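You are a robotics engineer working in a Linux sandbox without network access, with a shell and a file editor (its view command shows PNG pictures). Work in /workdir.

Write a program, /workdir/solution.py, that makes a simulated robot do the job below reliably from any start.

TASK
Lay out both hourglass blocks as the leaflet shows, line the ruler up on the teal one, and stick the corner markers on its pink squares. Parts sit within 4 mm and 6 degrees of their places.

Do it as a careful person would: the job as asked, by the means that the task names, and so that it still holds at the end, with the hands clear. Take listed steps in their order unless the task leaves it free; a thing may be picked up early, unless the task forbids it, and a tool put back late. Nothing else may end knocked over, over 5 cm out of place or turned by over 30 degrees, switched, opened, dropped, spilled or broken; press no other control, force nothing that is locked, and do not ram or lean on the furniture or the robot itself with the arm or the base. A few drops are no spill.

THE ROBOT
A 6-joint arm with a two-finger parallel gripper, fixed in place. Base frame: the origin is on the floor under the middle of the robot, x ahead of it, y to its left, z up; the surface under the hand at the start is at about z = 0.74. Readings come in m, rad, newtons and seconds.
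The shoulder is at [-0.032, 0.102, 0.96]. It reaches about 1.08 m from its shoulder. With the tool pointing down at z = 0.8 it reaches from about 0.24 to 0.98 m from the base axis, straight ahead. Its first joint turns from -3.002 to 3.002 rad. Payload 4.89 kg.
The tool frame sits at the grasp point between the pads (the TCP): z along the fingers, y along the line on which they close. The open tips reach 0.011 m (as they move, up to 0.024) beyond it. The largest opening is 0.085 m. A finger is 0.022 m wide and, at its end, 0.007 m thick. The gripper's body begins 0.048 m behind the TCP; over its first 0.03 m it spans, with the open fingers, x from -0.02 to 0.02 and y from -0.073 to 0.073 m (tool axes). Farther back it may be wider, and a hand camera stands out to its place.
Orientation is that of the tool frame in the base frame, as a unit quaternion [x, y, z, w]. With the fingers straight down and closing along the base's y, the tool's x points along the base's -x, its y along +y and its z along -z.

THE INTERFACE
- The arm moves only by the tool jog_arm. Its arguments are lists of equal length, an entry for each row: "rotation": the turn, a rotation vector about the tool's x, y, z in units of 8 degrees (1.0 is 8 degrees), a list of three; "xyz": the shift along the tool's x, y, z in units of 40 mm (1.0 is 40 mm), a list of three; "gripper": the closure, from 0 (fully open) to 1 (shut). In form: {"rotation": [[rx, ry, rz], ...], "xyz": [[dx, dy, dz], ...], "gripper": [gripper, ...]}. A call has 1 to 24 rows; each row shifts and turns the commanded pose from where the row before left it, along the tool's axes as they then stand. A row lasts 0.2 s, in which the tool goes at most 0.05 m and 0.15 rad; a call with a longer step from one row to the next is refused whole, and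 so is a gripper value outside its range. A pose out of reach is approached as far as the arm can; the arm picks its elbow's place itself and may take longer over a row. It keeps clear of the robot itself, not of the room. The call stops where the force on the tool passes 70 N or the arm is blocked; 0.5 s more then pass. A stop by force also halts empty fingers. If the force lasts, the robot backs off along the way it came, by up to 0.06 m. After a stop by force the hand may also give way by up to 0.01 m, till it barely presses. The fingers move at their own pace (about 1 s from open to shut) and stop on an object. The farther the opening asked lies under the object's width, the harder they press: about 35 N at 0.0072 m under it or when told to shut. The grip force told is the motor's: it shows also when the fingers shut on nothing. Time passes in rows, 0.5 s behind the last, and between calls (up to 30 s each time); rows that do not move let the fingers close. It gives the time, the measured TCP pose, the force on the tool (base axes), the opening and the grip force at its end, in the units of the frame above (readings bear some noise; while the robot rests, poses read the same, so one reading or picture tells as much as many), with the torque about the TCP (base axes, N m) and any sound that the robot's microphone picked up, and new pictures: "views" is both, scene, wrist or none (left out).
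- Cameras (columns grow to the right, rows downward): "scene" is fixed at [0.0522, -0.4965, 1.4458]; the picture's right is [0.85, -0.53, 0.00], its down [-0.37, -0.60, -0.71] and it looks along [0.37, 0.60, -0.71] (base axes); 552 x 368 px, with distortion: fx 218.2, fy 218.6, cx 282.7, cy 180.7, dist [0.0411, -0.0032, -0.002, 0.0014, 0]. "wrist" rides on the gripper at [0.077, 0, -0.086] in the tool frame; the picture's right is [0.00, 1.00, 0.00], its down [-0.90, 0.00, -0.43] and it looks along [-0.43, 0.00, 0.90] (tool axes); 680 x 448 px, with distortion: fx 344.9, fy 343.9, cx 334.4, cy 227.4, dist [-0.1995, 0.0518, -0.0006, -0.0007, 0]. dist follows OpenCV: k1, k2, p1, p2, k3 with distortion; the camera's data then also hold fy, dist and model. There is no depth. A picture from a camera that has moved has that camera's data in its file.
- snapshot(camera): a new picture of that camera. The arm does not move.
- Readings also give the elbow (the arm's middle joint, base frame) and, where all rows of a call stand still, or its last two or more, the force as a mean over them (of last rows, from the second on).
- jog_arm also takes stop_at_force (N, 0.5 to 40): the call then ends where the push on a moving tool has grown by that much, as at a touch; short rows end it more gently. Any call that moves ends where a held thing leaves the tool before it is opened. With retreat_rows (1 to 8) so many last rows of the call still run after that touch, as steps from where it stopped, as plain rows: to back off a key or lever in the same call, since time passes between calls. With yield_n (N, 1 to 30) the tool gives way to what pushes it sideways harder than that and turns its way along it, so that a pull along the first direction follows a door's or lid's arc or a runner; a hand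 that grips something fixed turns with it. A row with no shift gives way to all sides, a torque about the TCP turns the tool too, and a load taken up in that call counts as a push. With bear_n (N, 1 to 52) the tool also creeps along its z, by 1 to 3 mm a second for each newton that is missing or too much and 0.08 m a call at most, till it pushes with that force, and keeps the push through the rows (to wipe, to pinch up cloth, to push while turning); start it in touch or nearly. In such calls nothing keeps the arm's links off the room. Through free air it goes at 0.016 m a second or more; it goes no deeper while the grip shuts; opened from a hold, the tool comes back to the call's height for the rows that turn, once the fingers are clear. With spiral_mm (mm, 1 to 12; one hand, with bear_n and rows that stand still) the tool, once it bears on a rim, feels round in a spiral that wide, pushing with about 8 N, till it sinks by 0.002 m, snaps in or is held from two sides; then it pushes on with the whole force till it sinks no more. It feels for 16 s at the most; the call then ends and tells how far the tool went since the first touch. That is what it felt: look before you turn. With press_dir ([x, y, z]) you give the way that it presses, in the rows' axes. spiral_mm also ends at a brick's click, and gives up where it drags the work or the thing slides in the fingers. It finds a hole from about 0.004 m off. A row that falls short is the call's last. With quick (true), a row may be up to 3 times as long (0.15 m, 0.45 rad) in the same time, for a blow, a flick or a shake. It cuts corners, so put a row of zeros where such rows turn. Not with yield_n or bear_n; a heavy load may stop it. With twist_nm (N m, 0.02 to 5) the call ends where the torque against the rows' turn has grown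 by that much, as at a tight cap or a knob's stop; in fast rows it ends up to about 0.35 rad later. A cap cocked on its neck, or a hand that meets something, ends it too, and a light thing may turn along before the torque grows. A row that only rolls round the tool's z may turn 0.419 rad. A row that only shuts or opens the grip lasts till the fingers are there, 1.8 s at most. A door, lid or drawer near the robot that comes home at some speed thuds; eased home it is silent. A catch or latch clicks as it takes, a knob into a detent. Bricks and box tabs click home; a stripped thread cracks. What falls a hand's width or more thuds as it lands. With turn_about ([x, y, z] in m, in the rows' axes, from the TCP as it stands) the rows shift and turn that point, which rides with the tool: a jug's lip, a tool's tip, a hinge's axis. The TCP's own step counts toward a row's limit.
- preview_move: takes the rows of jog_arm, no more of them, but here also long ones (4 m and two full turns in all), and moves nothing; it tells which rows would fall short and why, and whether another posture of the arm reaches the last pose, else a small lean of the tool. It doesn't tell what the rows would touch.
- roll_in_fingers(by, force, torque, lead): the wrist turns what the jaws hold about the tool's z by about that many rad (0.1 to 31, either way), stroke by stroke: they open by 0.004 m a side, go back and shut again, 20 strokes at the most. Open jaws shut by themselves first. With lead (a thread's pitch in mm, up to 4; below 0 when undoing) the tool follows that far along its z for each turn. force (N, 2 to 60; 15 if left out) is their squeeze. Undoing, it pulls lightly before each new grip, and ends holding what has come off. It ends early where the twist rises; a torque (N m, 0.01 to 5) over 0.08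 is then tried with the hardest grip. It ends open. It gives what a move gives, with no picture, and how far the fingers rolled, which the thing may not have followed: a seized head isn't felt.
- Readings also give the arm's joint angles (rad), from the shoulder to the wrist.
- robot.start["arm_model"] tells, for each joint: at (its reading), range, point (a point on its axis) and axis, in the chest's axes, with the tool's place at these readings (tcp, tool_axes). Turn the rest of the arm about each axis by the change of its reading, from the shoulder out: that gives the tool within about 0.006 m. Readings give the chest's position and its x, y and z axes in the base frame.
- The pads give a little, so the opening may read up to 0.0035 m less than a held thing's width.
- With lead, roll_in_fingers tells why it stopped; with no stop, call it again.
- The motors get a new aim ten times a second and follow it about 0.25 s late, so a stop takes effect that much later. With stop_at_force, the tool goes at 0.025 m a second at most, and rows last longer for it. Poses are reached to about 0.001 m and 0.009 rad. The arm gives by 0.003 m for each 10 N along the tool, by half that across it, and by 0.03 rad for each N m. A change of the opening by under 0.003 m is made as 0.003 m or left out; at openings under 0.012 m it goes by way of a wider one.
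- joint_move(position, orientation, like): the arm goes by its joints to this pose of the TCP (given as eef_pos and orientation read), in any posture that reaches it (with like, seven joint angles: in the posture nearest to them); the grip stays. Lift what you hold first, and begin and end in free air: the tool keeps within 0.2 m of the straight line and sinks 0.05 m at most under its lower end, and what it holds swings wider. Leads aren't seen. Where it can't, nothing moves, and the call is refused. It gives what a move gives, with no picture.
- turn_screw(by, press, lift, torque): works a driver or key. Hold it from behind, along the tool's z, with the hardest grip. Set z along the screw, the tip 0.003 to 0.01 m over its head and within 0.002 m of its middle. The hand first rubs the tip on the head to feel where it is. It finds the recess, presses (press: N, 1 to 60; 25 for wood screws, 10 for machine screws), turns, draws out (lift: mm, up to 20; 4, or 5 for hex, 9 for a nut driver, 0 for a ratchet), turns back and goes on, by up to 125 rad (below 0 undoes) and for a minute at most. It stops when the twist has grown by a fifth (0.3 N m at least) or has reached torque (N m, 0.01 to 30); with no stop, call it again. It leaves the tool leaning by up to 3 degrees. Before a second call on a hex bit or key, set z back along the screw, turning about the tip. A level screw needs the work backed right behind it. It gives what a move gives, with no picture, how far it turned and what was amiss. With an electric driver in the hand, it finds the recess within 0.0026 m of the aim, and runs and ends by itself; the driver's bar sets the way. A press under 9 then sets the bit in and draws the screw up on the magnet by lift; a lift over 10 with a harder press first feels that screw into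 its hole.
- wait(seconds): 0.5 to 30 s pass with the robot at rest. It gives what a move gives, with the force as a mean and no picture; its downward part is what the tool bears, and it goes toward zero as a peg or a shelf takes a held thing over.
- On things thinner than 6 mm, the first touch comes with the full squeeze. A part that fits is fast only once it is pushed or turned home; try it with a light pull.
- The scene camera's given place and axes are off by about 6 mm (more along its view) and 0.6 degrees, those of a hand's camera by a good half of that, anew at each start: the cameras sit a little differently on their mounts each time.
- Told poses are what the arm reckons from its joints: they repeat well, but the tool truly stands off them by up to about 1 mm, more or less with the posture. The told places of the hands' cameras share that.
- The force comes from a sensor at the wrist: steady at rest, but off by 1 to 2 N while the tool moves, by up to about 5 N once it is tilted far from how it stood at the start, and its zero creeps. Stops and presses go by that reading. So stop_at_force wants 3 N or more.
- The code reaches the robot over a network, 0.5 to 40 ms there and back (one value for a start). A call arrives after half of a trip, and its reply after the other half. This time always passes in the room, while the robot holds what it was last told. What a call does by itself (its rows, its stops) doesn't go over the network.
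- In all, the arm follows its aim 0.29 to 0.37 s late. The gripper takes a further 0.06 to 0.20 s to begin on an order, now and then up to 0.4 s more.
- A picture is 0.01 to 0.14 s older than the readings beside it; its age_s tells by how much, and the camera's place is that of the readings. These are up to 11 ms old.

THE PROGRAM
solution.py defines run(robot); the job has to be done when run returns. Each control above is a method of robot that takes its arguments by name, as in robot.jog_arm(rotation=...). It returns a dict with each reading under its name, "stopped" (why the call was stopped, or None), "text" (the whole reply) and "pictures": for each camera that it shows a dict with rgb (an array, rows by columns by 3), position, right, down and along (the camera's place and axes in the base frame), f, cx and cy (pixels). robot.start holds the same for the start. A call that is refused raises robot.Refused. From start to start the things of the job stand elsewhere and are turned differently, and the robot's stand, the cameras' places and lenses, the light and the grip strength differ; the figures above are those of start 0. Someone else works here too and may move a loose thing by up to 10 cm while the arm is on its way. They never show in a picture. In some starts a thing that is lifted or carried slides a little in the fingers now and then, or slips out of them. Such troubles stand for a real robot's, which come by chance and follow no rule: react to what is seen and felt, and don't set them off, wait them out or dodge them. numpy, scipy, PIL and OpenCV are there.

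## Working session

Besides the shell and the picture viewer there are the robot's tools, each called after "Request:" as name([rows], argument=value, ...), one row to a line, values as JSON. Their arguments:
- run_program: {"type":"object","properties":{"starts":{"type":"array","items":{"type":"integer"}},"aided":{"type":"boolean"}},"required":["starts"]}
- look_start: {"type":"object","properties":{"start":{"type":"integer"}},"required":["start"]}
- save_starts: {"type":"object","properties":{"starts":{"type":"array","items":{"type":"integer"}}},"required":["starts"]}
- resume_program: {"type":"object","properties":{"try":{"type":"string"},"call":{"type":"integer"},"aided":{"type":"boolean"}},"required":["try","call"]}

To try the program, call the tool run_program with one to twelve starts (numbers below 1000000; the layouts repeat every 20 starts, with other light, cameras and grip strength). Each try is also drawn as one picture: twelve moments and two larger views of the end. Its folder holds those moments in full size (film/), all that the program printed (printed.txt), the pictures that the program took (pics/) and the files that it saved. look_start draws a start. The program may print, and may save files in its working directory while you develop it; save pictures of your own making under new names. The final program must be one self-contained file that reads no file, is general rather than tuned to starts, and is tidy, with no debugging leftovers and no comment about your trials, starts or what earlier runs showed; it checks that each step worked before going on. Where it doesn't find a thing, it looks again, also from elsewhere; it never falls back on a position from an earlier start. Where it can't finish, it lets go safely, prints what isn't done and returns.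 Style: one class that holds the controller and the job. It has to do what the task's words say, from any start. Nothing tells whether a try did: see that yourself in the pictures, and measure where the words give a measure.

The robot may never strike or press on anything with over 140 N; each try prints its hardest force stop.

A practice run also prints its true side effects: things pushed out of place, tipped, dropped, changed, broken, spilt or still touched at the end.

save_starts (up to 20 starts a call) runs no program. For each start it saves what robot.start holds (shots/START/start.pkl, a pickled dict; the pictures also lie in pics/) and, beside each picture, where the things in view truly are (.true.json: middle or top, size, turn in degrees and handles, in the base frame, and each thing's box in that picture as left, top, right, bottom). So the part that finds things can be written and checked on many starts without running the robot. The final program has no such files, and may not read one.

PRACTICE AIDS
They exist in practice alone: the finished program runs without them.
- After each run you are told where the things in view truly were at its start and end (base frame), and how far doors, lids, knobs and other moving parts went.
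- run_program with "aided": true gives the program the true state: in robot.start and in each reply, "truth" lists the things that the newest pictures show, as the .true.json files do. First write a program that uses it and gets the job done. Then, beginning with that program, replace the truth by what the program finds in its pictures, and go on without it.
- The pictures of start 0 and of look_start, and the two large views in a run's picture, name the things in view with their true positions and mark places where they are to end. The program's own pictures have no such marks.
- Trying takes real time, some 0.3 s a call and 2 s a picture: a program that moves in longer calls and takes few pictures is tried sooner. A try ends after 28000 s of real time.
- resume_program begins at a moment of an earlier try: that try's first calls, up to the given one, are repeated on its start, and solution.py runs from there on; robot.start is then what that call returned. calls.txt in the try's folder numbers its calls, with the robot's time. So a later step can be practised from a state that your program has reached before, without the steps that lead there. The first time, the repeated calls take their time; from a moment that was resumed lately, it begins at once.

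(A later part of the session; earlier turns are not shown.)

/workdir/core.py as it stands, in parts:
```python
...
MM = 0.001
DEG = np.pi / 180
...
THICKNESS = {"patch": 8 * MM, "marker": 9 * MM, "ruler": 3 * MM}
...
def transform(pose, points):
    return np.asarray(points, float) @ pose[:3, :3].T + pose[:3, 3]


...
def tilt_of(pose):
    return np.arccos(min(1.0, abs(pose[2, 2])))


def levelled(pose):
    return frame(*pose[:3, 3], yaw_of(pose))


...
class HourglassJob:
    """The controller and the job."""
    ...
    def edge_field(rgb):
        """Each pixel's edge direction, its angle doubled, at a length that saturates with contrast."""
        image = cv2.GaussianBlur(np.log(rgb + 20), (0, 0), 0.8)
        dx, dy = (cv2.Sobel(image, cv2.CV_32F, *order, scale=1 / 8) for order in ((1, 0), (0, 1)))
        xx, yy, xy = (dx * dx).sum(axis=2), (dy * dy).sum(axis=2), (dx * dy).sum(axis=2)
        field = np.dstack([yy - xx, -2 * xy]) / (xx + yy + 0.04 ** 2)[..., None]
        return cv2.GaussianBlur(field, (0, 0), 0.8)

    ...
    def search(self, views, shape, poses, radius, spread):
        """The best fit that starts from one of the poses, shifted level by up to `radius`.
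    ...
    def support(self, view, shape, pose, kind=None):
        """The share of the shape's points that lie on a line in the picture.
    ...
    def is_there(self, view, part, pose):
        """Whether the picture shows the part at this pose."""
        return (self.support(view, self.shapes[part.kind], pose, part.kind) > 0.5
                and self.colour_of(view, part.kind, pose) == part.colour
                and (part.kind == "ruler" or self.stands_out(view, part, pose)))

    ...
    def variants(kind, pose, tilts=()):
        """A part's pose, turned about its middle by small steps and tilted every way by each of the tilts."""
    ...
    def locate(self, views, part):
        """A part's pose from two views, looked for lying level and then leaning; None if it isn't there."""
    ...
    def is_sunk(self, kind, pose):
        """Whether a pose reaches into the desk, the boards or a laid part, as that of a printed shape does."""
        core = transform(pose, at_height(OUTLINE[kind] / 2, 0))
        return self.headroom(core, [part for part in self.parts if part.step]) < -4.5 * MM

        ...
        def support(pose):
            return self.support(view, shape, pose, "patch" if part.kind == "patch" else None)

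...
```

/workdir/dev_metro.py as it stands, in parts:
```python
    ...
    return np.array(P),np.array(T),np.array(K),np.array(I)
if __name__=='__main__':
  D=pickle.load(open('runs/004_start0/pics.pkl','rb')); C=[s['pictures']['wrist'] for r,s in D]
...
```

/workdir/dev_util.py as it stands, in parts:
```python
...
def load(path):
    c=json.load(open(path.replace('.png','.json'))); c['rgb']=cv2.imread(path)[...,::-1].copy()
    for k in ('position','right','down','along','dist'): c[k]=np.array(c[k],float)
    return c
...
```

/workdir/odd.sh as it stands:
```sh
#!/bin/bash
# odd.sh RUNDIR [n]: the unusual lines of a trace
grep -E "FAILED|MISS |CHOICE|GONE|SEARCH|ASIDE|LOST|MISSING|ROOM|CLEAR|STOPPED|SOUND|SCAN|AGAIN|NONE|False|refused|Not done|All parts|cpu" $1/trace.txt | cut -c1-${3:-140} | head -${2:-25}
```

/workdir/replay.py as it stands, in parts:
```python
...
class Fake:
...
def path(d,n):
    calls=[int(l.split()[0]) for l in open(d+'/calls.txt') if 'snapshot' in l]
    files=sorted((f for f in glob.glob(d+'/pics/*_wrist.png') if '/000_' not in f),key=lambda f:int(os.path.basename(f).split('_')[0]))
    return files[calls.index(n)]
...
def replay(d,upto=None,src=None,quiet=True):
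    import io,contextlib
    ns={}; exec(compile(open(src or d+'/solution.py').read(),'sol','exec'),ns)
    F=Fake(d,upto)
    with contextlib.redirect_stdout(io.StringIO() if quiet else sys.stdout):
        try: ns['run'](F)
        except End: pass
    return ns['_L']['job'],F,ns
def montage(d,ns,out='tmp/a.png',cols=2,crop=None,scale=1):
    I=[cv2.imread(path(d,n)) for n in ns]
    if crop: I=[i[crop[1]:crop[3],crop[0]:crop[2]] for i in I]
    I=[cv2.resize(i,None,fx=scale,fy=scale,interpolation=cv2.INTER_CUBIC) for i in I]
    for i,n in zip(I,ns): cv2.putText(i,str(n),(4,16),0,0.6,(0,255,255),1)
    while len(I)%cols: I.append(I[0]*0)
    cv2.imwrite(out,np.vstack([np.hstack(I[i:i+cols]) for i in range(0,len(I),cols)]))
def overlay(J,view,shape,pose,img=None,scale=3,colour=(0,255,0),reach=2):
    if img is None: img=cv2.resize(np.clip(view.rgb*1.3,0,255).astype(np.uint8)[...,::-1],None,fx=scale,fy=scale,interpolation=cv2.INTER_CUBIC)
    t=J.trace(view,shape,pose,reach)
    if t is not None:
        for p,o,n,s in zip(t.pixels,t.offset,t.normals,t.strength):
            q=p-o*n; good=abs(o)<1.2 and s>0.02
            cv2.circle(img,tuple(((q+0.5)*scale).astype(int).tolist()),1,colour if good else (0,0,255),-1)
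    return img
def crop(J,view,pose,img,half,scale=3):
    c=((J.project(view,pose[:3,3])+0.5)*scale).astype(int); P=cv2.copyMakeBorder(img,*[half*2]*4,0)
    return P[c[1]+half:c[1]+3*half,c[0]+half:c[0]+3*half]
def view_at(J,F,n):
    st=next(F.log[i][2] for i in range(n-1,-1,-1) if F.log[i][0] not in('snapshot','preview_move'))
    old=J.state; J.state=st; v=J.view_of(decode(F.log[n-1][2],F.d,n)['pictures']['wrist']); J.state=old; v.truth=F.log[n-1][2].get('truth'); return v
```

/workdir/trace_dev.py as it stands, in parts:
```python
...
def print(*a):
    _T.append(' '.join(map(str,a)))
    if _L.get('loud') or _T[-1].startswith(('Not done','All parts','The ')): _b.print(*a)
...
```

Request:
run_program(starts=[1,6,18,9], aided=true)

```text
start 1: the program ran to its end; ended at 547 s after 443 calls; force stops 0; side effects: none; picture: runs/014_start1/film.png
truly, at the start (base frame, m): gridded layout board middle [0.498, 0.254, 0.756], turned -46.0 degrees; white triangle patch middle [0.354, 0.441, 0.752], turned 59.0 degrees; navy triangle patch middle [0.176, 0.406, 0.752], turned -136.0 degrees; white triangle patch middle [0.678, -0.131, 0.752], turned -44.0 degrees; navy triangle patch middle [0.308, 0.237, 0.752], turned -58.0 degrees; teal triangle patch middle [0.292, 0.495, 0.752], turned 44.0 degrees; white triangle patch middle [0.558, -0.042, 0.752], turned -125.0 degrees; teal triangle patch middle [0.241, 0.339, 0.752], turned -136.0 degrees; white triangle patch middle [0.387, 0.099, 0.752], turned 114.0 degrees; knobbed square ruler middle [0.778, -0.016, 0.761], turned -44.0 degrees; white corner marker middle [0.216, 0.237, 0.751], turned -176.0 degrees; white corner marker middle [0.079, 0.427, 0.752], turned 131.0 degrees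; hourglass blocks leaflet middle [0.645, 0.461, 0.873], turned -54.0 degrees; brown project board middle [0.459, 0.216, 0.744], turned -46.0 degrees
truly, at the end (base frame, m): gridded layout board middle [0.499, 0.255, 0.756], turned -46.0 degrees; white triangle patch middle [0.572, 0.198, 0.764], turned -136.0 degrees; navy triangle patch middle [0.464, 0.309, 0.764], turned -136.0 degrees; white triangle patch middle [0.531, 0.241, 0.764], turned 44.0 degrees; navy triangle patch middle [0.423, 0.351, 0.764], turned 44.0 degrees; teal triangle patch middle [0.531, 0.199, 0.764], turned 134.0 degrees; white triangle patch middle [0.422, 0.31, 0.764], turned 135.0 degrees; teal triangle patch middle [0.572, 0.24, 0.764], turned -46.0 degrees; white triangle patch middle [0.464, 0.35, 0.764], turned -45.0 degrees; knobbed square ruler middle [0.55, 0.192, 0.781], turned -46.0 degrees; white corner marker middle [0.469, 0.206, 0.775], turned -136.0 degrees; white corner marker middle [0.63, 0.204, 0.775], turned 134.0 degrees; white corner marker middle [0.549, 0.124, 0.775], turned 134.0 degrees; brown project board middle [0.459, 0.216, 0.744], turned -46.0 degrees; hourglass blocks leaflet middle [0.645, 0.461, 0.873], turned -54.0 degrees
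All parts are in their places.

start 6: the program ran to its end; ended at 538 s after 425 calls; force stops 0; side effects: none; picture: runs/014_start6/film.png
truly, at the start (base frame, m): gridded layout board middle [0.573, 0.18, 0.756], turned -45.0 degrees; white triangle patch middle [0.43, 0.352, 0.752], turned 45.0 degrees; navy triangle patch middle [0.231, 0.459, 0.749], turned -140.0 degrees; white triangle patch middle [0.765, -0.166, 0.752], turned -43.0 degrees; navy triangle patch middle [0.43, 0.112, 0.752], turned -50.0 degrees; teal triangle patch middle [0.364, 0.418, 0.752], turned 45.0 degrees; white triangle patch middle [0.635, -0.079, 0.752], turned -135.0 degrees; teal triangle patch middle [0.29, 0.155, 0.75], turned 14.0 degrees; white triangle patch middle [0.523, -0.038, 0.752], turned 90.0 degrees; knobbed square ruler middle [0.846, 0.002, 0.761], turned 136.0 degrees; white corner marker middle [0.351, 0.536, 0.752], turned 124.0 degrees; white corner marker middle [0.166, 0.376, 0.749], turned 134.0 degrees; white corner marker middle [0.238, 0.225, 0.752], turned -52.0 degrees; brown project board middle [0.535, 0.141, 0.744], turned -45.0 degrees
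truly, at the end (base frame, m): gridded layout board middle [0.574, 0.181, 0.756], turned -45.0 degrees; white triangle patch middle [0.647, 0.126, 0.764], turned -135.0 degrees; navy triangle patch middle [0.537, 0.235, 0.764], turned -135.0 degrees; white triangle patch middle [0.537, 0.277, 0.764], turned -45.0 degrees; navy triangle patch middle [0.496, 0.277, 0.764], turned 45.0 degrees; teal triangle patch middle [0.647, 0.167, 0.764], turned -45.0 degrees; white triangle patch middle [0.496, 0.235, 0.764], turned 135.0 degrees; teal triangle patch middle [0.605, 0.125, 0.764], turned 135.0 degrees; white triangle patch middle [0.606, 0.167, 0.764], turned 45.0 degrees; knobbed square ruler middle [0.627, 0.119, 0.781], turned -45.0 degrees; white corner marker middle [0.546, 0.132, 0.775], turned 45.0 degrees; white corner marker middle [0.628, 0.051, 0.775], turned -45.0 degrees; white corner marker middle [0.708, 0.133, 0.775], turned -134.0 degrees; brown project board middle [0.535, 0.142, 0.744], turned -45.0 degrees; hourglass blocks leaflet middle [0.718, 0.36, 0.873], turned -49.0 degrees
All parts are in their places.

start 18: the program ran to its end; ended at 511 s after 408 calls; force stops 0; side effects: none; picture: runs/014_start18/film.png
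truly, at the start (base frame, m): gridded layout board middle [0.506, 0.328, 0.756], turned -45.0 degrees; white triangle patch middle [0.361, 0.499, 0.752], turned 45.0 degrees; navy triangle patch middle [0.072, 0.456, 0.752], turned -32.0 degrees; white triangle patch middle [0.724, -0.045, 0.753], turned -160.0 degrees; navy triangle patch middle [0.321, 0.201, 0.75], turned -84.0 degrees; teal triangle patch middle [0.315, 0.663, 0.752], turned 143.0 degrees; white triangle patch middle [0.53, 0.029, 0.752], turned 94.0 degrees; teal triangle patch middle [0.247, 0.409, 0.752], turned -135.0 degrees; white triangle patch middle [0.429, 0.118, 0.752], turned -39.0 degrees; knobbed square ruler middle [0.795, 0.121, 0.761], turned 45.0 degrees; white corner marker middle [0.26, 0.521, 0.752], turned 69.0 degrees; white corner marker middle [0.278, 0.32, 0.752], turned 140.0 degrees; white corner marker middle [0.164, 0.5, 0.752], turned -77.0 degrees; brown project board middle [0.467, 0.289, 0.744], turned -45.0 degrees
truly, at the end (base frame, m): gridded layout board middle [0.506, 0.328, 0.756], turned -45.0 degrees; white triangle patch middle [0.47, 0.424, 0.764], turned -45.0 degrees; navy triangle patch middle [0.47, 0.382, 0.764], turned -135.0 degrees; white triangle patch middle [0.58, 0.273, 0.764], turned -135.0 degrees; navy triangle patch middle [0.428, 0.424, 0.764], turned 45.0 degrees; teal triangle patch middle [0.58, 0.314, 0.764], turned -45.0 degrees; white triangle patch middle [0.538, 0.314, 0.764], turned 45.0 degrees; teal triangle patch middle [0.539, 0.272, 0.764], turned 136.0 degrees; white triangle patch middle [0.429, 0.382, 0.764], turned 135.0 degrees; knobbed square ruler middle [0.559, 0.268, 0.781], turned -45.0 degrees; white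 corner marker middle [0.64, 0.28, 0.775], turned 45.0 degrees; white corner marker middle [0.478, 0.28, 0.775], turned 135.0 degrees; white corner marker middle [0.559, 0.199, 0.775], turned -135.0 degrees; brown project board middle [0.467, 0.289, 0.744], turned -45.0 degrees; hourglass blocks leaflet middle [0.638, 0.531, 0.873], turned -48.0 degrees
All parts are in their places.

start 9: the program ran to its end; ended at 676 s after 544 calls; force stops 0; side effects: none; picture: runs/014_start9/film.png
truly, at the start (base frame, m): gridded layout board middle [0.529, 0.156, 0.756], turned -45.0 degrees; white triangle patch middle [0.387, 0.329, 0.752], turned 45.0 degrees; navy triangle patch middle [0.179, 0.305, 0.752], turned 102.0 degrees; white triangle patch middle [0.689, -0.237, 0.752], turned -129.0 degrees; navy triangle patch middle [0.347, 0.126, 0.752], turned 125.0 degrees; teal triangle patch middle [0.321, 0.395, 0.752], turned 45.0 degrees; white triangle patch middle [0.606, -0.126, 0.752], turned 48.0 degrees; teal triangle patch middle [0.264, 0.214, 0.752], turned 65.0 degrees; white triangle patch middle [0.431, -0.049, 0.752], turned 17.0 degrees; knobbed square ruler middle [0.742, -0.042, 0.761], turned -45.0 degrees; white corner marker middle [0.278, 0.475, 0.752], turned -116.0 degrees; white corner marker middle [0.343, 0.494, 0.75], turned -72.0 degrees; white corner marker middle [0.186, 0.465, 0.744], turned -115.0 degrees; brown project board middle [0.49, 0.117, 0.744], turned -45.0 degrees
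truly, at the end (base frame, m): gridded layout board middle [0.529, 0.156, 0.756], turned -45.0 degrees; white triangle patch middle [0.561, 0.142, 0.764], turned 45.0 degrees; navy triangle patch middle [0.452, 0.252, 0.764], turned 44.0 degrees; white triangle patch middle [0.603, 0.1, 0.764], turned -135.0 degrees; navy triangle patch middle [0.493, 0.211, 0.764], turned -135.0 degrees; teal triangle patch middle [0.561, 0.101, 0.764], turned 135.0 degrees; white triangle patch middle [0.452, 0.211, 0.764], turned 135.0 degrees; teal triangle patch middle [0.603, 0.142, 0.764], turned -45.0 degrees; white triangle patch middle [0.493, 0.252, 0.764], turned -45.0 degrees; knobbed square ruler middle [0.582, 0.094, 0.781], turned -45.0 degrees; white corner marker middle [0.663, 0.107, 0.775], turned 45.0 degrees; white corner marker middle [0.5, 0.108, 0.775], turned -132.0 degrees; white corner marker middle [0.581, 0.026, 0.775], turned 135.0 degrees; brown project board middle [0.49, 0.117, 0.744], turned -45.0 degrees; hourglass blocks leaflet middle [0.76, 0.268, 0.873], turned -45.0 degrees
All parts are in their places.
```

```bash
cd /workdir; for s in 1 6 18 9; do echo == $s; grep get_ready runs/014_start$s/trace.txt; ./odd.sh runs/014_start$s 40 150; done
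```

```text
== 1
  34 #25 get_ready mat (498.1 254.4 748.1 y-46.2 t0.0)
   STOPPED 39 stopped in row 7: the held thing left the tool; the commanded pose is now the measured one [-0.5, -0.6, 0.0]
  51 #39 hover FAILED
  56 #45 scan SCAN w-p[-232,26,-2] w-p[33,-188,1] w-p[254,-161,4] t-p[-240,-127,-1] w-m[-184,-214,0] p-r[390,14,0] w-p[401,-137,3] t-p[-316,19,-2] n-p
 497 #403 first_in_reach CHOICE turn 33 lean 31 gap 8 off 0 w 26
 517 #414 set_aside ASIDE
All parts are in their places.
cpu 17 s, pictures 88
== 6
  32 #22 get_ready mat (573.6 181.4 747.1 y-45.1 t0.0)
 245 #195 follow MISS [ 0.3  1.  -3.5]
 256 #207 follow MISS [ 1.   1.1 -3.4]
 338 #274 first_in_reach CHOICE turn 0 lean 25 gap 8 off 0 w 55
 360 #289 set_aside ASIDE
All parts are in their places.
cpu 15 s, pictures 82
== 18
  32 #22 get_ready mat (505.6 328.4 748.1 y-45.0 t0.0)
  39 #30 first_in_reach CHOICE turn 0 lean -9 gap 8 off 0 w 55
 298 #232 sight white patch GONE
 302 #235 scan SCAN t-p[-240,-127,-1] w-m[-154,-168,-1] p-r[351,57,2] w-m[-364,-120,2] w-m[-311,-37,2] w-p[417,-110,2]
All parts are in their places.
cpu 16 s, pictures 82
== 9
  34 #25 get_ready mat (529.0 155.5 747.2 y-45.4 t0.0)
   STOPPED 141 stopped in row 13: the held thing left the tool; the commanded pose is now the measured one [-0.2, 0.5, 0.0]
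 176 #141 hover FAILED
 183 #147 scan SCAN w-p[-222,21,-4] t-p[-227,-148,-3] p-r[290,13,0] w-p[392,-162,-3] w-m[277,1,1] t-p[-317,21,-3] w-m[-405,46,-1] w-m[-462,-27,-3] w-p
   STOPPED 353 stopped in row 17: the held thing left the tool; the commanded pose is now the measured one [-0.3, 1.1, -0.3]
 440 #353 hover FAILED
 446 #359 scan SCAN w-m[277,1,1] w-m[-462,-27,-3] w-m[-20,58,4]
 452 #366 first_in_reach CHOICE turn 0 lean -15 gap 4 off 7 w 19
 462 #372 make_room ROOM
 462 #372 pick FAILED (545.1 201.4 759.2 y-19.7 t0.0) w 0.0
 466 #379 first_in_reach CHOICE turn 0 lean -15 gap 4 off 7 w 19
 475 #384 make_room ROOM
 475 #384 pick FAILED (542.9 200.6 759.2 y-19.3 t0.0) w 0.0
 479 #391 first_in_reach CHOICE turn 180 lean 15 gap 3 off 0 w 19
 491 #398 pick FAILED (554.2 204.9 759.2 y-19.7 t0.0) w 24.8
 498 #405 first_in_reach CHOICE turn 180 lean 15 gap 3 off 0 w 19
   STOPPED 415 stopped in row 17: the held thing left the tool; the commanded pose is now the measured one [-0.6, 0.4, -0.4]
 517 #415 hover FAILED
 522 #421 scan SCAN w-m[277,1,1] w-m[-462,-27,-3] w-m[49,61,11]
 586 #474 sight white marker GONE
 593 #480 scan SCAN w-m[98,28,20]
 602 #486 sight white marker GONE
 610 #492 scan SCAN 
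 634 #510 scan SCAN 
 639 #513 scan SCAN w-m[-371,104,-2]
 645 #520 first_in_reach CHOICE turn 29 lean -13 gap 8 off 0 w 26
All parts are in their places.
cpu 53 s, pictures 117
```

```bash
cd /workdir && ls runs/014_start9; sed -n '/#353/,/#430/p' runs/014_start9/trace.txt | cut -c1-170; sed -n '/#232/,/#250/p' runs/014_start18/trace.txt | cut -c1-170 | head; python3 - <<'E'
from replay import *
d='runs/014_start9'
print([int(l.split()[0]) for l in open(d+'/calls.txt') if 'snapshot' in l and 350<int(l.split()[0])<430])
E
```

```text
calls.txt
film
film.png
log.pkl
pics
printed.txt
solution.py
trace.txt
 440 #353 hover FAILED
 446 #359 scan SCAN w-m[277,1,1] w-m[-462,-27,-3] w-m[-20,58,4]
 452 #365 sight white marker (558.0 206.7 759.2 y-19.7 t0.0)
 452 #366 first_in_reach CHOICE turn 0 lean -15 gap 4 off 7 w 19
 462 #372 slide True [-13.   -5.3]
 462 #372 make_room ROOM
 462 #372 pick FAILED (545.1 201.4 759.2 y-19.7 t0.0) w 0.0
 466 #378 sight white marker (555.9 205.9 759.2 y-19.3 t0.0)
 466 #379 first_in_reach CHOICE turn 0 lean -15 gap 4 off 7 w 19
 475 #384 slide True [-13.   -5.3]
 475 #384 make_room ROOM
 475 #384 pick FAILED (542.9 200.6 759.2 y-19.3 t0.0) w 0.0
 479 #390 sight white marker (554.3 205.0 759.2 y-19.9 t0.0)
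 479 #391 first_in_reach CHOICE turn 180 lean 15 gap 3 off 0 w 19
 491 #398 pick FAILED (554.2 204.9 759.2 y-19.7 t0.0) w 24.8
 498 #404 sight white marker (554.1 204.9 759.2 y-19.5 t0.0)
 498 #405 first_in_reach CHOICE turn 180 lean 15 gap 3 off 0 w 19
 513 #414 pick True (554.1 204.9 759.2 y-19.5 t0.0) w 19.1 in hand (0.5 -0.0 -29.7 y179.8 t14.8)
   STOPPED 415 stopped in row 17: the held thing left the tool; the commanded pose is now the measured one [-0.6, 0.4, -0.4]
 517 #415 hover FAILED
 522 #421 scan SCAN w-m[277,1,1] w-m[-462,-27,-3] w-m[49,61,11]
 527 #427 sight white marker (606.0 161.9 770.2 y-26.4 t0.0)
 536 #434 pick True (605.9 161.9 770.2 y-26.4 t0.0) w 18.9 in hand (-0.0 0.1 -26.1 y-0.1 t0.2)
 538 #436 see_held True (0.7 0.1 -26.1 y-0.1 t0.4) sup 0.88
 541 #438 lower True dz -0.2
 548 #443 inspect 4:-0.3,0.6,0.2 5:-1.1,0.2,0.1 6:-0.1,0.4,-0.1 7:0.2,0.4,-0.0 8:0.1,0.2,0.0 9:-0.5,-0.2,0.3 B(528.6 156.0 759.2 y-45.3 t0.0)
 554 #449 sight white marker (185.6 464.4 739.2 y-25.3 t0.0)
 566 #459 pick True (185.6 464.4 739.2 y-25.3 t0.0) w 18.9 in hand (-0.1 0.6 -26.1 y-90.1 t0.5)
 571 #461 see_held True (1.4 0.6 -26.1 y-0.1 t0.5) sup 0.91
 574 #463 lower True dz -0.2
 581 #468 inspect 4:-0.3,0.7,0.2 5:-1.1,0.3,0.1 6:-0.1,0.5,-0.1 7:0.1,0.4,-0.1 8:0.1,0.3,0.0 9:-0.5,-0.1,0.5 10:-0.8,-0.4,0.1 B(528.8 156.0 759.2 y-45.3 t0.0)
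 586 #474 sight white marker GONE
 593 #480 scan SCAN w-m[98,28,20]
 602 #486 sight white marker GONE
 610 #492 scan SCAN 
 634 #510 scan SCAN 
 639 #513 scan SCAN w-m[-371,104,-2]
 639 #513 survey w-m[-371,104,-2]
 645 #519 sight white marker (341.5 492.3 744.6 y15.3 t27.6)
 645 #520 first_in_reach CHOICE turn 29 lean -13 gap 8 off 0 w 26
 655 #527 pick True (341.4 492.4 744.9 y15.4 t27.6) w 25.5 in hand (-0.1 -0.6 -26.3 y-29.4 t12.8)
 659 #529 see_held True (0.3 -0.5 -26.3 y-29.4 t12.7) sup 0.79
 664 #532 lower True dz 0.3
 670 #537 inspect 4:-0.3,0.5,0.2 5:-1.2,0.1,0.1 6:-0.2,0.4,-0.2 7:0.2,0.4,-0.1 8:0.0,0.2,0.1 9:-0.6,-0.1,0.4 10:-0.8,-0.3,0.3 11:-1.2,0.2,3.2 B(528.8 156.0 759.2 y-45.3 t
 672 #540 inspect 0:-0.3,0.7,-0.3 1:-0.7,0.0,0.0 2:-1.2,0.8,-0.1 3:-0.6,-0.4,0.2 B(528.9 155.9 759.2 y-45.3 t0.0)
 674 #543 inspect 4:-0.3,0.4,0.2 5:-1.2,0.0,0.1 6:-0.3,0.2,-0.2 7:0.2,0.3,-0.2 8:-0.0,0.1,0.2 9:-0.6,-0.1,0.2 10:-0.8,-0.3,0.3 11:-1.2,0.2,3.0 B(529.0 156.0 759.2 y-45.3 
All parts are in their places.
cpu 53 s, pictures 117
 298 #232 sight white patch GONE
 302 #235 scan SCAN t-p[-240,-127,-1] w-m[-154,-168,-1] p-r[351,57,2] w-m[-364,-120,2] w-m[-311,-37,2] w-p[417,-110,2]
 308 #241 sight white patch (722.6 -43.6 747.2 y-159.8 t5.6)
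 320 #250 pick True (723.2 -43.3 748.8 y-160.6 t9.9) w 55.2 in hand (-0.3 0.5 -21.6 y179.8 t0.4)
[356, 359, 362, 365, 375, 378, 387, 390, 394, 401, 404, 408, 418, 421, 424, 427]
```

```bash
cd /workdir && python3 - <<'E'
from replay import *
d='runs/014_start9'
montage(d,[362,375,394,421],cols=2,crop=(60,20,620,400))
st,L=pickle.load(open(d+'/log.pkl','rb'))
for i in list(range(367,372))+list(range(394,398))+list(range(408,415)):
    k,kw,o=L[i]; print(i+1,k,{a:b for a,b in kw.items() if a not in('xyz','rotation','gripper')},o.get('eef_pos'),o.get('ft_force'),o.get('grip_width'),(o.get('stopped') or '')[:40])
for i in (361,374,386,400):
    print([(t['centre'],t['yaw'],t['tilt']) for t in L[i][2]['truth'] if 'marker' in t['name']])
E
```

```text
368 jog_arm {} [0.5579, 0.2069, 0.8045] [-0.1, 0.2, 0.0] 0.0 
369 jog_arm {'stop_at_force': 3} [0.558, 0.2068, 0.7923] [0.0, 0.3, 0.5] 0.0 stopped in row 9: the force on the tool 
370 jog_arm {'bear_n': 4} [0.5462, 0.2025, 0.7921] [1.9, 1.8, 4.0] 0.0 
371 jog_arm {'bear_n': 4} [0.5446, 0.2015, 0.7918] [1.5, 2.1, 3.9] 0.0 
372 jog_arm {} [0.5438, 0.2007, 0.8158] [-0.2, 0.5, -0.8] 0.0 
395 jog_arm {} [0.5446, 0.2078, 0.7961] [-0.2, 0.4, 0.0] 0.0248 
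396 jog_arm {} [0.5451, 0.2086, 0.7968] [0.4, -0.1, 0.2] 0.0248 
397 jog_arm {'stop_at_force': 5} [0.5465, 0.2076, 0.7926] [0.2, 0.7, -0.2] 0.0248 stopped in row 5: the force on the tool 
398 jog_arm {} [0.5392, 0.2104, 0.8218] [0.9, 0.0, -0.1] 0.0248 
409 jog_arm {} [0.5452, 0.208, 0.7981] [0.1, 0.6, 0.3] 0.0248 
410 jog_arm {} [0.5441, 0.2082, 0.7971] [0.3, 0.3, 0.2] 0.0248 
411 jog_arm {} [0.5451, 0.2086, 0.797] [0.2, 0.3, 0.3] 0.0248 
412 jog_arm {'stop_at_force': 5} [0.5474, 0.2072, 0.788] [0.4, 0.2, 0.2] 0.0248 
413 jog_arm {} [0.5474, 0.2072, 0.788] [0.3, 0.1, 0.0] 0.0191 
414 jog_arm {} [0.5474, 0.2073, 0.8128] [0.0, 0.3, -0.2] 0.0191 
415 jog_arm {} [0.6143, 0.1489, 0.8424] [-0.6, 0.4, -0.4] 0.0131 stopped in row 17: the held thing left t
[([0.558, 0.207, 0.764], 160.0, 0), ([0.343, 0.494, 0.75], -72.0, 29), ([0.186, 0.465, 0.744], -115.0, 0)]
[([0.556, 0.206, 0.764], 161.0, 0), ([0.343, 0.494, 0.75], -72.0, 29), ([0.186, 0.465, 0.744], -115.0, 0)]
[([0.555, 0.205, 0.764], 160.0, 0), ([0.343, 0.494, 0.75], -72.0, 29), ([0.186, 0.465, 0.744], -115.0, 0)]
[([0.555, 0.205, 0.764], 160.0, 0), ([0.343, 0.494, 0.75], -72.0, 29), ([0.186, 0.465, 0.744], -115.0, 0)]
```

View /workdir/tmp/a.png

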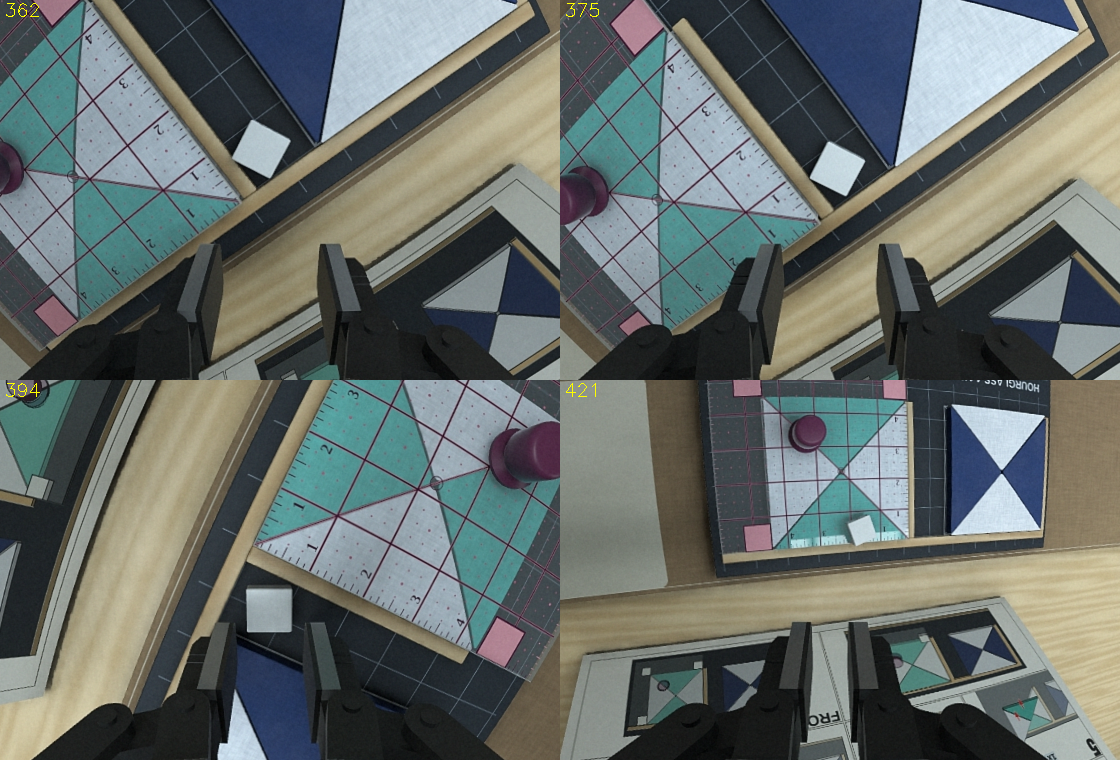

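```bash
cd /workdir && cat > tmp/t1.py <<'E'
import sys; sys.path.insert(0,'.')
from replay import *
d='runs/014_start18'
J,F,ns=replay(d,228); g=type('G',(),ns)
calls=[int(l.split()[0]) for l in open(d+'/calls.txt') if 'snapshot' in l and 226<int(l.split()[0])<246]
V=[view_at(J,F,n) for n in calls]
p=min(J.parts,key=lambda p:np.linalg.norm(p.pose[:2,3]-[.724,-.045]))
P=ns['_p']; sh=J.shapes['patch']
print(calls,P(p.pose),[t for t in V[0].truth if 'white tri' in t['name'] and t['tilt']])
rows=[]
for W in (V[:2],V[3:5]):
  for tilts in ((),(8,16,24)):
    pose=J.search(W,sh,J.variants('patch',ns['levelled'](p.pose),tilts),0.015,ns['ANY_WAY'])
    print(P(pose),[(round(J.support(v,sh,pose),2),round(J.support(v,sh,pose,'patch'),2),J.is_there(v,p,pose)) for v in W],J.is_sunk('patch',pose))
  rows.append([crop(J,v,pose,overlay(J,v,sh,pose,scale=2),230,2) for v in W])
cv2.imwrite('tmp/a.png',np.vstack([np.hstack(r) for r in rows]))
E
python3 tmp/t1.py
```

```text
[229, 232, 235, 238, 241, 244] (723.0 -44.1 744.5 y-159.9 t2.9) [{'name': 'white triangle patch', 'centre': [0.724, -0.045, 0.753], 'size': [0.11, 0.055, 0.008], 'yaw': -160.0, 'tilt': 10, 'foot_top_z': [0.74, 0.765]}]
(722.7 -44.1 745.2 y-160.2 t4.1) [(np.float64(0.81), np.float64(0.23), np.False_), (np.float64(0.88), np.float64(0.32), np.False_)] False
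(722.7 -44.1 745.2 y-160.2 t4.0) [(np.float64(0.82), np.float64(0.29), np.False_), (np.float64(0.89), np.float64(0.35), np.False_)] False
(722.6 -43.6 747.1 y-159.7 t5.6) [(np.float64(0.89), np.float64(0.74), np.True_), (np.float64(0.88), np.float64(0.68), np.True_)] False
(723.1 -43.3 748.6 y-160.5 t9.4) [(np.float64(0.8), np.float64(1.0), np.True_), (np.float64(0.99), np.float64(1.0), np.True_)] False
```

View /workdir/tmp/a.png

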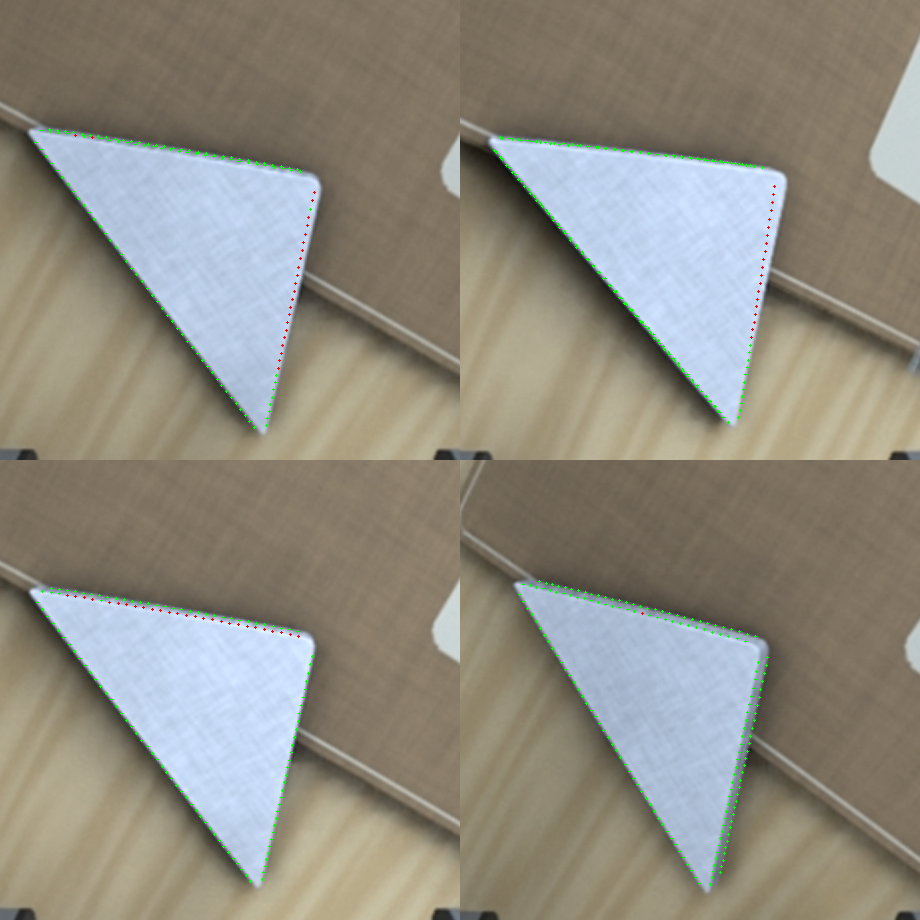

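```bash
cd /workdir && cat > mk_sights.py <<'E'
"""collects every sighting of the logged aided runs into tmp/sights/*.pkl"""
import sys,os,copy,io,contextlib
from replay import *
os.makedirs('tmp/sights',exist_ok=True)
for d in sys.argv[1:]:
    ns={}; exec(compile(open(d+'/solution.py').read(),'sol','exec'),ns)
    C=ns['HourglassJob']; out=[]; loc=C.locate; F=Fake(d)
    def hook(self,views,part):
        truth=next(F.log[i][2].get('truth') for i in range(F.n-1,-1,-1) if F.log[i][0]=='snapshot')
        V=[]
        for v in views:
            w=copy.copy(v); w.rgb=v.rgb.astype(np.uint8); w.field=None; V.append(w)
        r=loc(self,views,part)
        out.append(copy.deepcopy(dict(n=F.n,views=V,part=part,mount=self.mount,board=self.board,mat=self.mat,parts=self.parts,truth=truth,old=r)))
        return r
    C.locate=hook
    with contextlib.redirect_stdout(io.StringIO()):
        try: ns['run'](F)
        except End: pass
    pickle.dump(out,open('tmp/sights/'+os.path.basename(d)+'.pkl','wb')); print(d,len(out),F.n,len(F.log))
E
cat > t_locate.py <<'E'
import sys,glob,pickle,time
from core import *
import pickle as pk
st=pk.load(open('shots/0/start.pkl','rb'))
J=HourglassJob(SimpleNamespace(start=st)); R=[]; t0=time.time()
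def load(S):
    for v in S['views']:
        v.rgb=v.rgb.astype(np.float32); v.field=J.edge_field(v.rgb)
    J.mount,J.board,J.mat,J.parts=S['mount'],S['board'],S['mat'],S['parts']
if __name__=='__main__':
  for f in sorted(glob.glob('tmp/sights/*'+(sys.argv[1] if len(sys.argv)>1 else '')+'*.pkl')):
    for S in pk.load(open(f,'rb')):
        load(S); p=S['part']; kind=p.kind
        mid=lambda q: transform(q,[0,0,13.5*MM if kind=='ruler' else THICKNESS[kind]/2])
        T=[t for t in S['truth'] or [] if kind in t['name'] and (kind=='ruler' or p.colour in t['name']) and np.linalg.norm(mid(p.pose)[:2]-t['centre'][:2])<0.02]
        r=J.locate(S['views'],p); tag='%s #%d %s %s'%(f[11:-4],S['n'],p.colour,kind)
        if not T:
            if r is not None: print('GHOST',tag)
            continue
        t=T[0]
        if r is None: print('MISSED',tag,t['tilt']); continue
        e=(mid(r)-t['centre'])*1000; dt=tilt_of(r)/DEG-t['tilt']; R.append((kind,*e,dt,t['tilt']))
        if np.linalg.norm(e[:2])>2 or abs(e[2])>2.2 or abs(dt)>{'patch':3,'marker':8,'ruler':1.5}[kind]: print('OFF',tag,e.round(1),'tilt %.1f vs %d'%(tilt_of(r)/DEG,t['tilt']))
  for k in THICKNESS:
    A=np.array([r[1:] for r in R if r[0]==k]); print(k,len(A),'rms',np.sqrt((A[:,:4]**2).mean(0)).round(2))
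  print('%.0f s'%(time.time()-t0))
E
python3 mk_sights.py runs/010_start1 runs/010_start3 runs/010_start6 runs/012_start15 runs/012_start7 > tmp/o1.txt 2>&1 &
python3 mk_sights.py runs/010_start0 runs/012_start6 runs/014_start1 runs/014_start6 runs/014_start18 runs/014_start9 > tmp/o2.txt 2>&1; wait; cat tmp/o1.txt tmp/o2.txt; python3 t_locate.py
```

```text
Still running in the background as job /tmp/bash_jobs.1000/74aaae91a9d2 (pid 3638).
```

```bash
cd /workdir && cat tmp/o1.txt tmp/o2.txt; cat /tmp/bash_jobs.1000/74aaae91a9d2/stdout; ls -la tmp/sights; top -bn1 | head -12
```

```text
runs/010_start0 13 415 415
runs/012_start6 36 989 989
runs/014_start1 16 443 443
runs/014_start6 13 425 425
runs/014_start18 13 408 408
runs/014_start9 35 544 544
total 406228
drwxr-xr-x 2 agent agent     4096 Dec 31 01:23 .
drwxr-xr-x 5 agent agent     4096 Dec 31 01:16 ..
-rw-r--r-- 1 agent agent 31796673 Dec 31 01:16 010_start0.pkl
-rw-r--r-- 1 agent agent 78341670 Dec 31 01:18 010_start1.pkl
-rw-r--r-- 1 agent agent 29354826 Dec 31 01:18 010_start3.pkl
-rw-r--r-- 1 agent agent 88074138 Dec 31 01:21 012_start6.pkl
-rw-r--r-- 1 agent agent 39132512 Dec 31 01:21 014_start1.pkl
-rw-r--r-- 1 agent agent 31800414 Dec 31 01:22 014_start18.pkl
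-rw-r--r-- 1 agent agent 31802227 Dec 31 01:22 014_start6.pkl
-rw-r--r-- 1 agent agent 85648955 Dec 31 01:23 014_start9.pkl
top - 01:26:41 up  2:32,  0 users,  load average: 1.05, 1.47, 1.03
Tasks: 82 total, 2 running, 80 sleep, 0 d-sleep, 0 stopped, 0 zombie
%Cpu(s): 48.8 us,  2.4 sy,  0.0 ni, 48.8 id,  0.0 wa,  0.0 hi,  0.0 si,  0.0 st 
MiB Mem :   3984.7 total,   2680.4 free,   1070.0 used,    462.1 buff/cache     
MiB Swap:      0.0 total,      0.0 free,      0.0 used.   2914.7 avail Mem 

  PID USER      PR  NI    VIRT    RES    SHR S  %CPU  %MEM     TIME+ COMMAND
 3642 agent     20   0 1239856 785048  51672 R  99.2  19.2  10:03.54 python3.13
    1 root      10 -10   65132  13308  10140 S   0.0   0.3   0:34.09 process_a+
    2 root      20   0       0      0      0 S   0.0   0.0   0:00.00 kthreadd
    3 root      20   0       0      0      0 S   0.0   0.0   0:00.00 pool_work+
    4 root       0 -20       0      0      0 I   0.0   0.0   0:00.00 kworker/R+
```

```bash
cd /workdir && kill -- -$(cat /tmp/bash_jobs.1000/74aaae91a9d2/pid); sleep 1; (timeout 200 python3 mk_sights.py runs/012_start15 > tmp/o1.txt 2>&1 &) ; timeout 200 python3 mk_sights.py runs/012_start7; sleep 5; cat tmp/o1.txt; timeout 300 python3 t_locate.py
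```

```text
runs/012_start7 17 426 426
runs/012_start15 13 424 424
OFF 010_start1 #124 white patch [-0.2  0.8  1.6] tilt 5.2 vs 0
OFF 010_start1 #159 white patch [-0.1  0.4 -1.5] tilt 4.1 vs 0
OFF 010_start1 #491 white patch [-8.   8.4  7.8] tilt 0.1 vs 0
MISSED 010_start1 #497 white patch 0
MISSED 010_start1 #503 white patch 0
MISSED 010_start1 #602 teal patch 0
OFF 010_start6 #161 white patch [ 0.1  0.5 -2.7] tilt 4.6 vs 0
OFF 012_start6 #80 white patch [ 0.2  0.5 -1.9] tilt 3.5 vs 0
OFF 012_start6 #936 white marker [-0.7  0.8 -2.2] tilt 32.5 vs 34
OFF 014_start1 #85 white patch [-0.3  0.8  1. ] tilt 3.2 vs 0
OFF 014_start1 #187 white patch [-0.2  0.4 -2.2] tilt 5.2 vs 0
MISSED 014_start18 #232 white patch 10
OFF 014_start18 #241 white patch [-1.1  1.1 -1.9] tilt 5.6 vs 10
OFF 014_start6 #61 white patch [ 0.1  0.5 -2.7] tilt 4.6 vs 0
OFF 014_start6 #96 navy patch [-0.4  0.9 -2.6] tilt 9.0 vs 10
OFF 014_start6 #295 teal patch [0.5 0.7 0.5] tilt 3.7 vs 0
GHOST 014_start9 #22 white marker
OFF 014_start9 #359 white marker [-0.7  0.9 -2.2] tilt 9.0 vs 0
OFF 014_start9 #421 white marker [ 0.1  1.1 -1.1] tilt 12.1 vs 0
GHOST 014_start9 #480 white marker
patch 124 rms [0.79 1.02 1.09 1.68]
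marker 41 rms [0.42 0.51 0.79 3.28]
ruler 10 rms [0.3  0.53 0.93 0.21]
110 s
```

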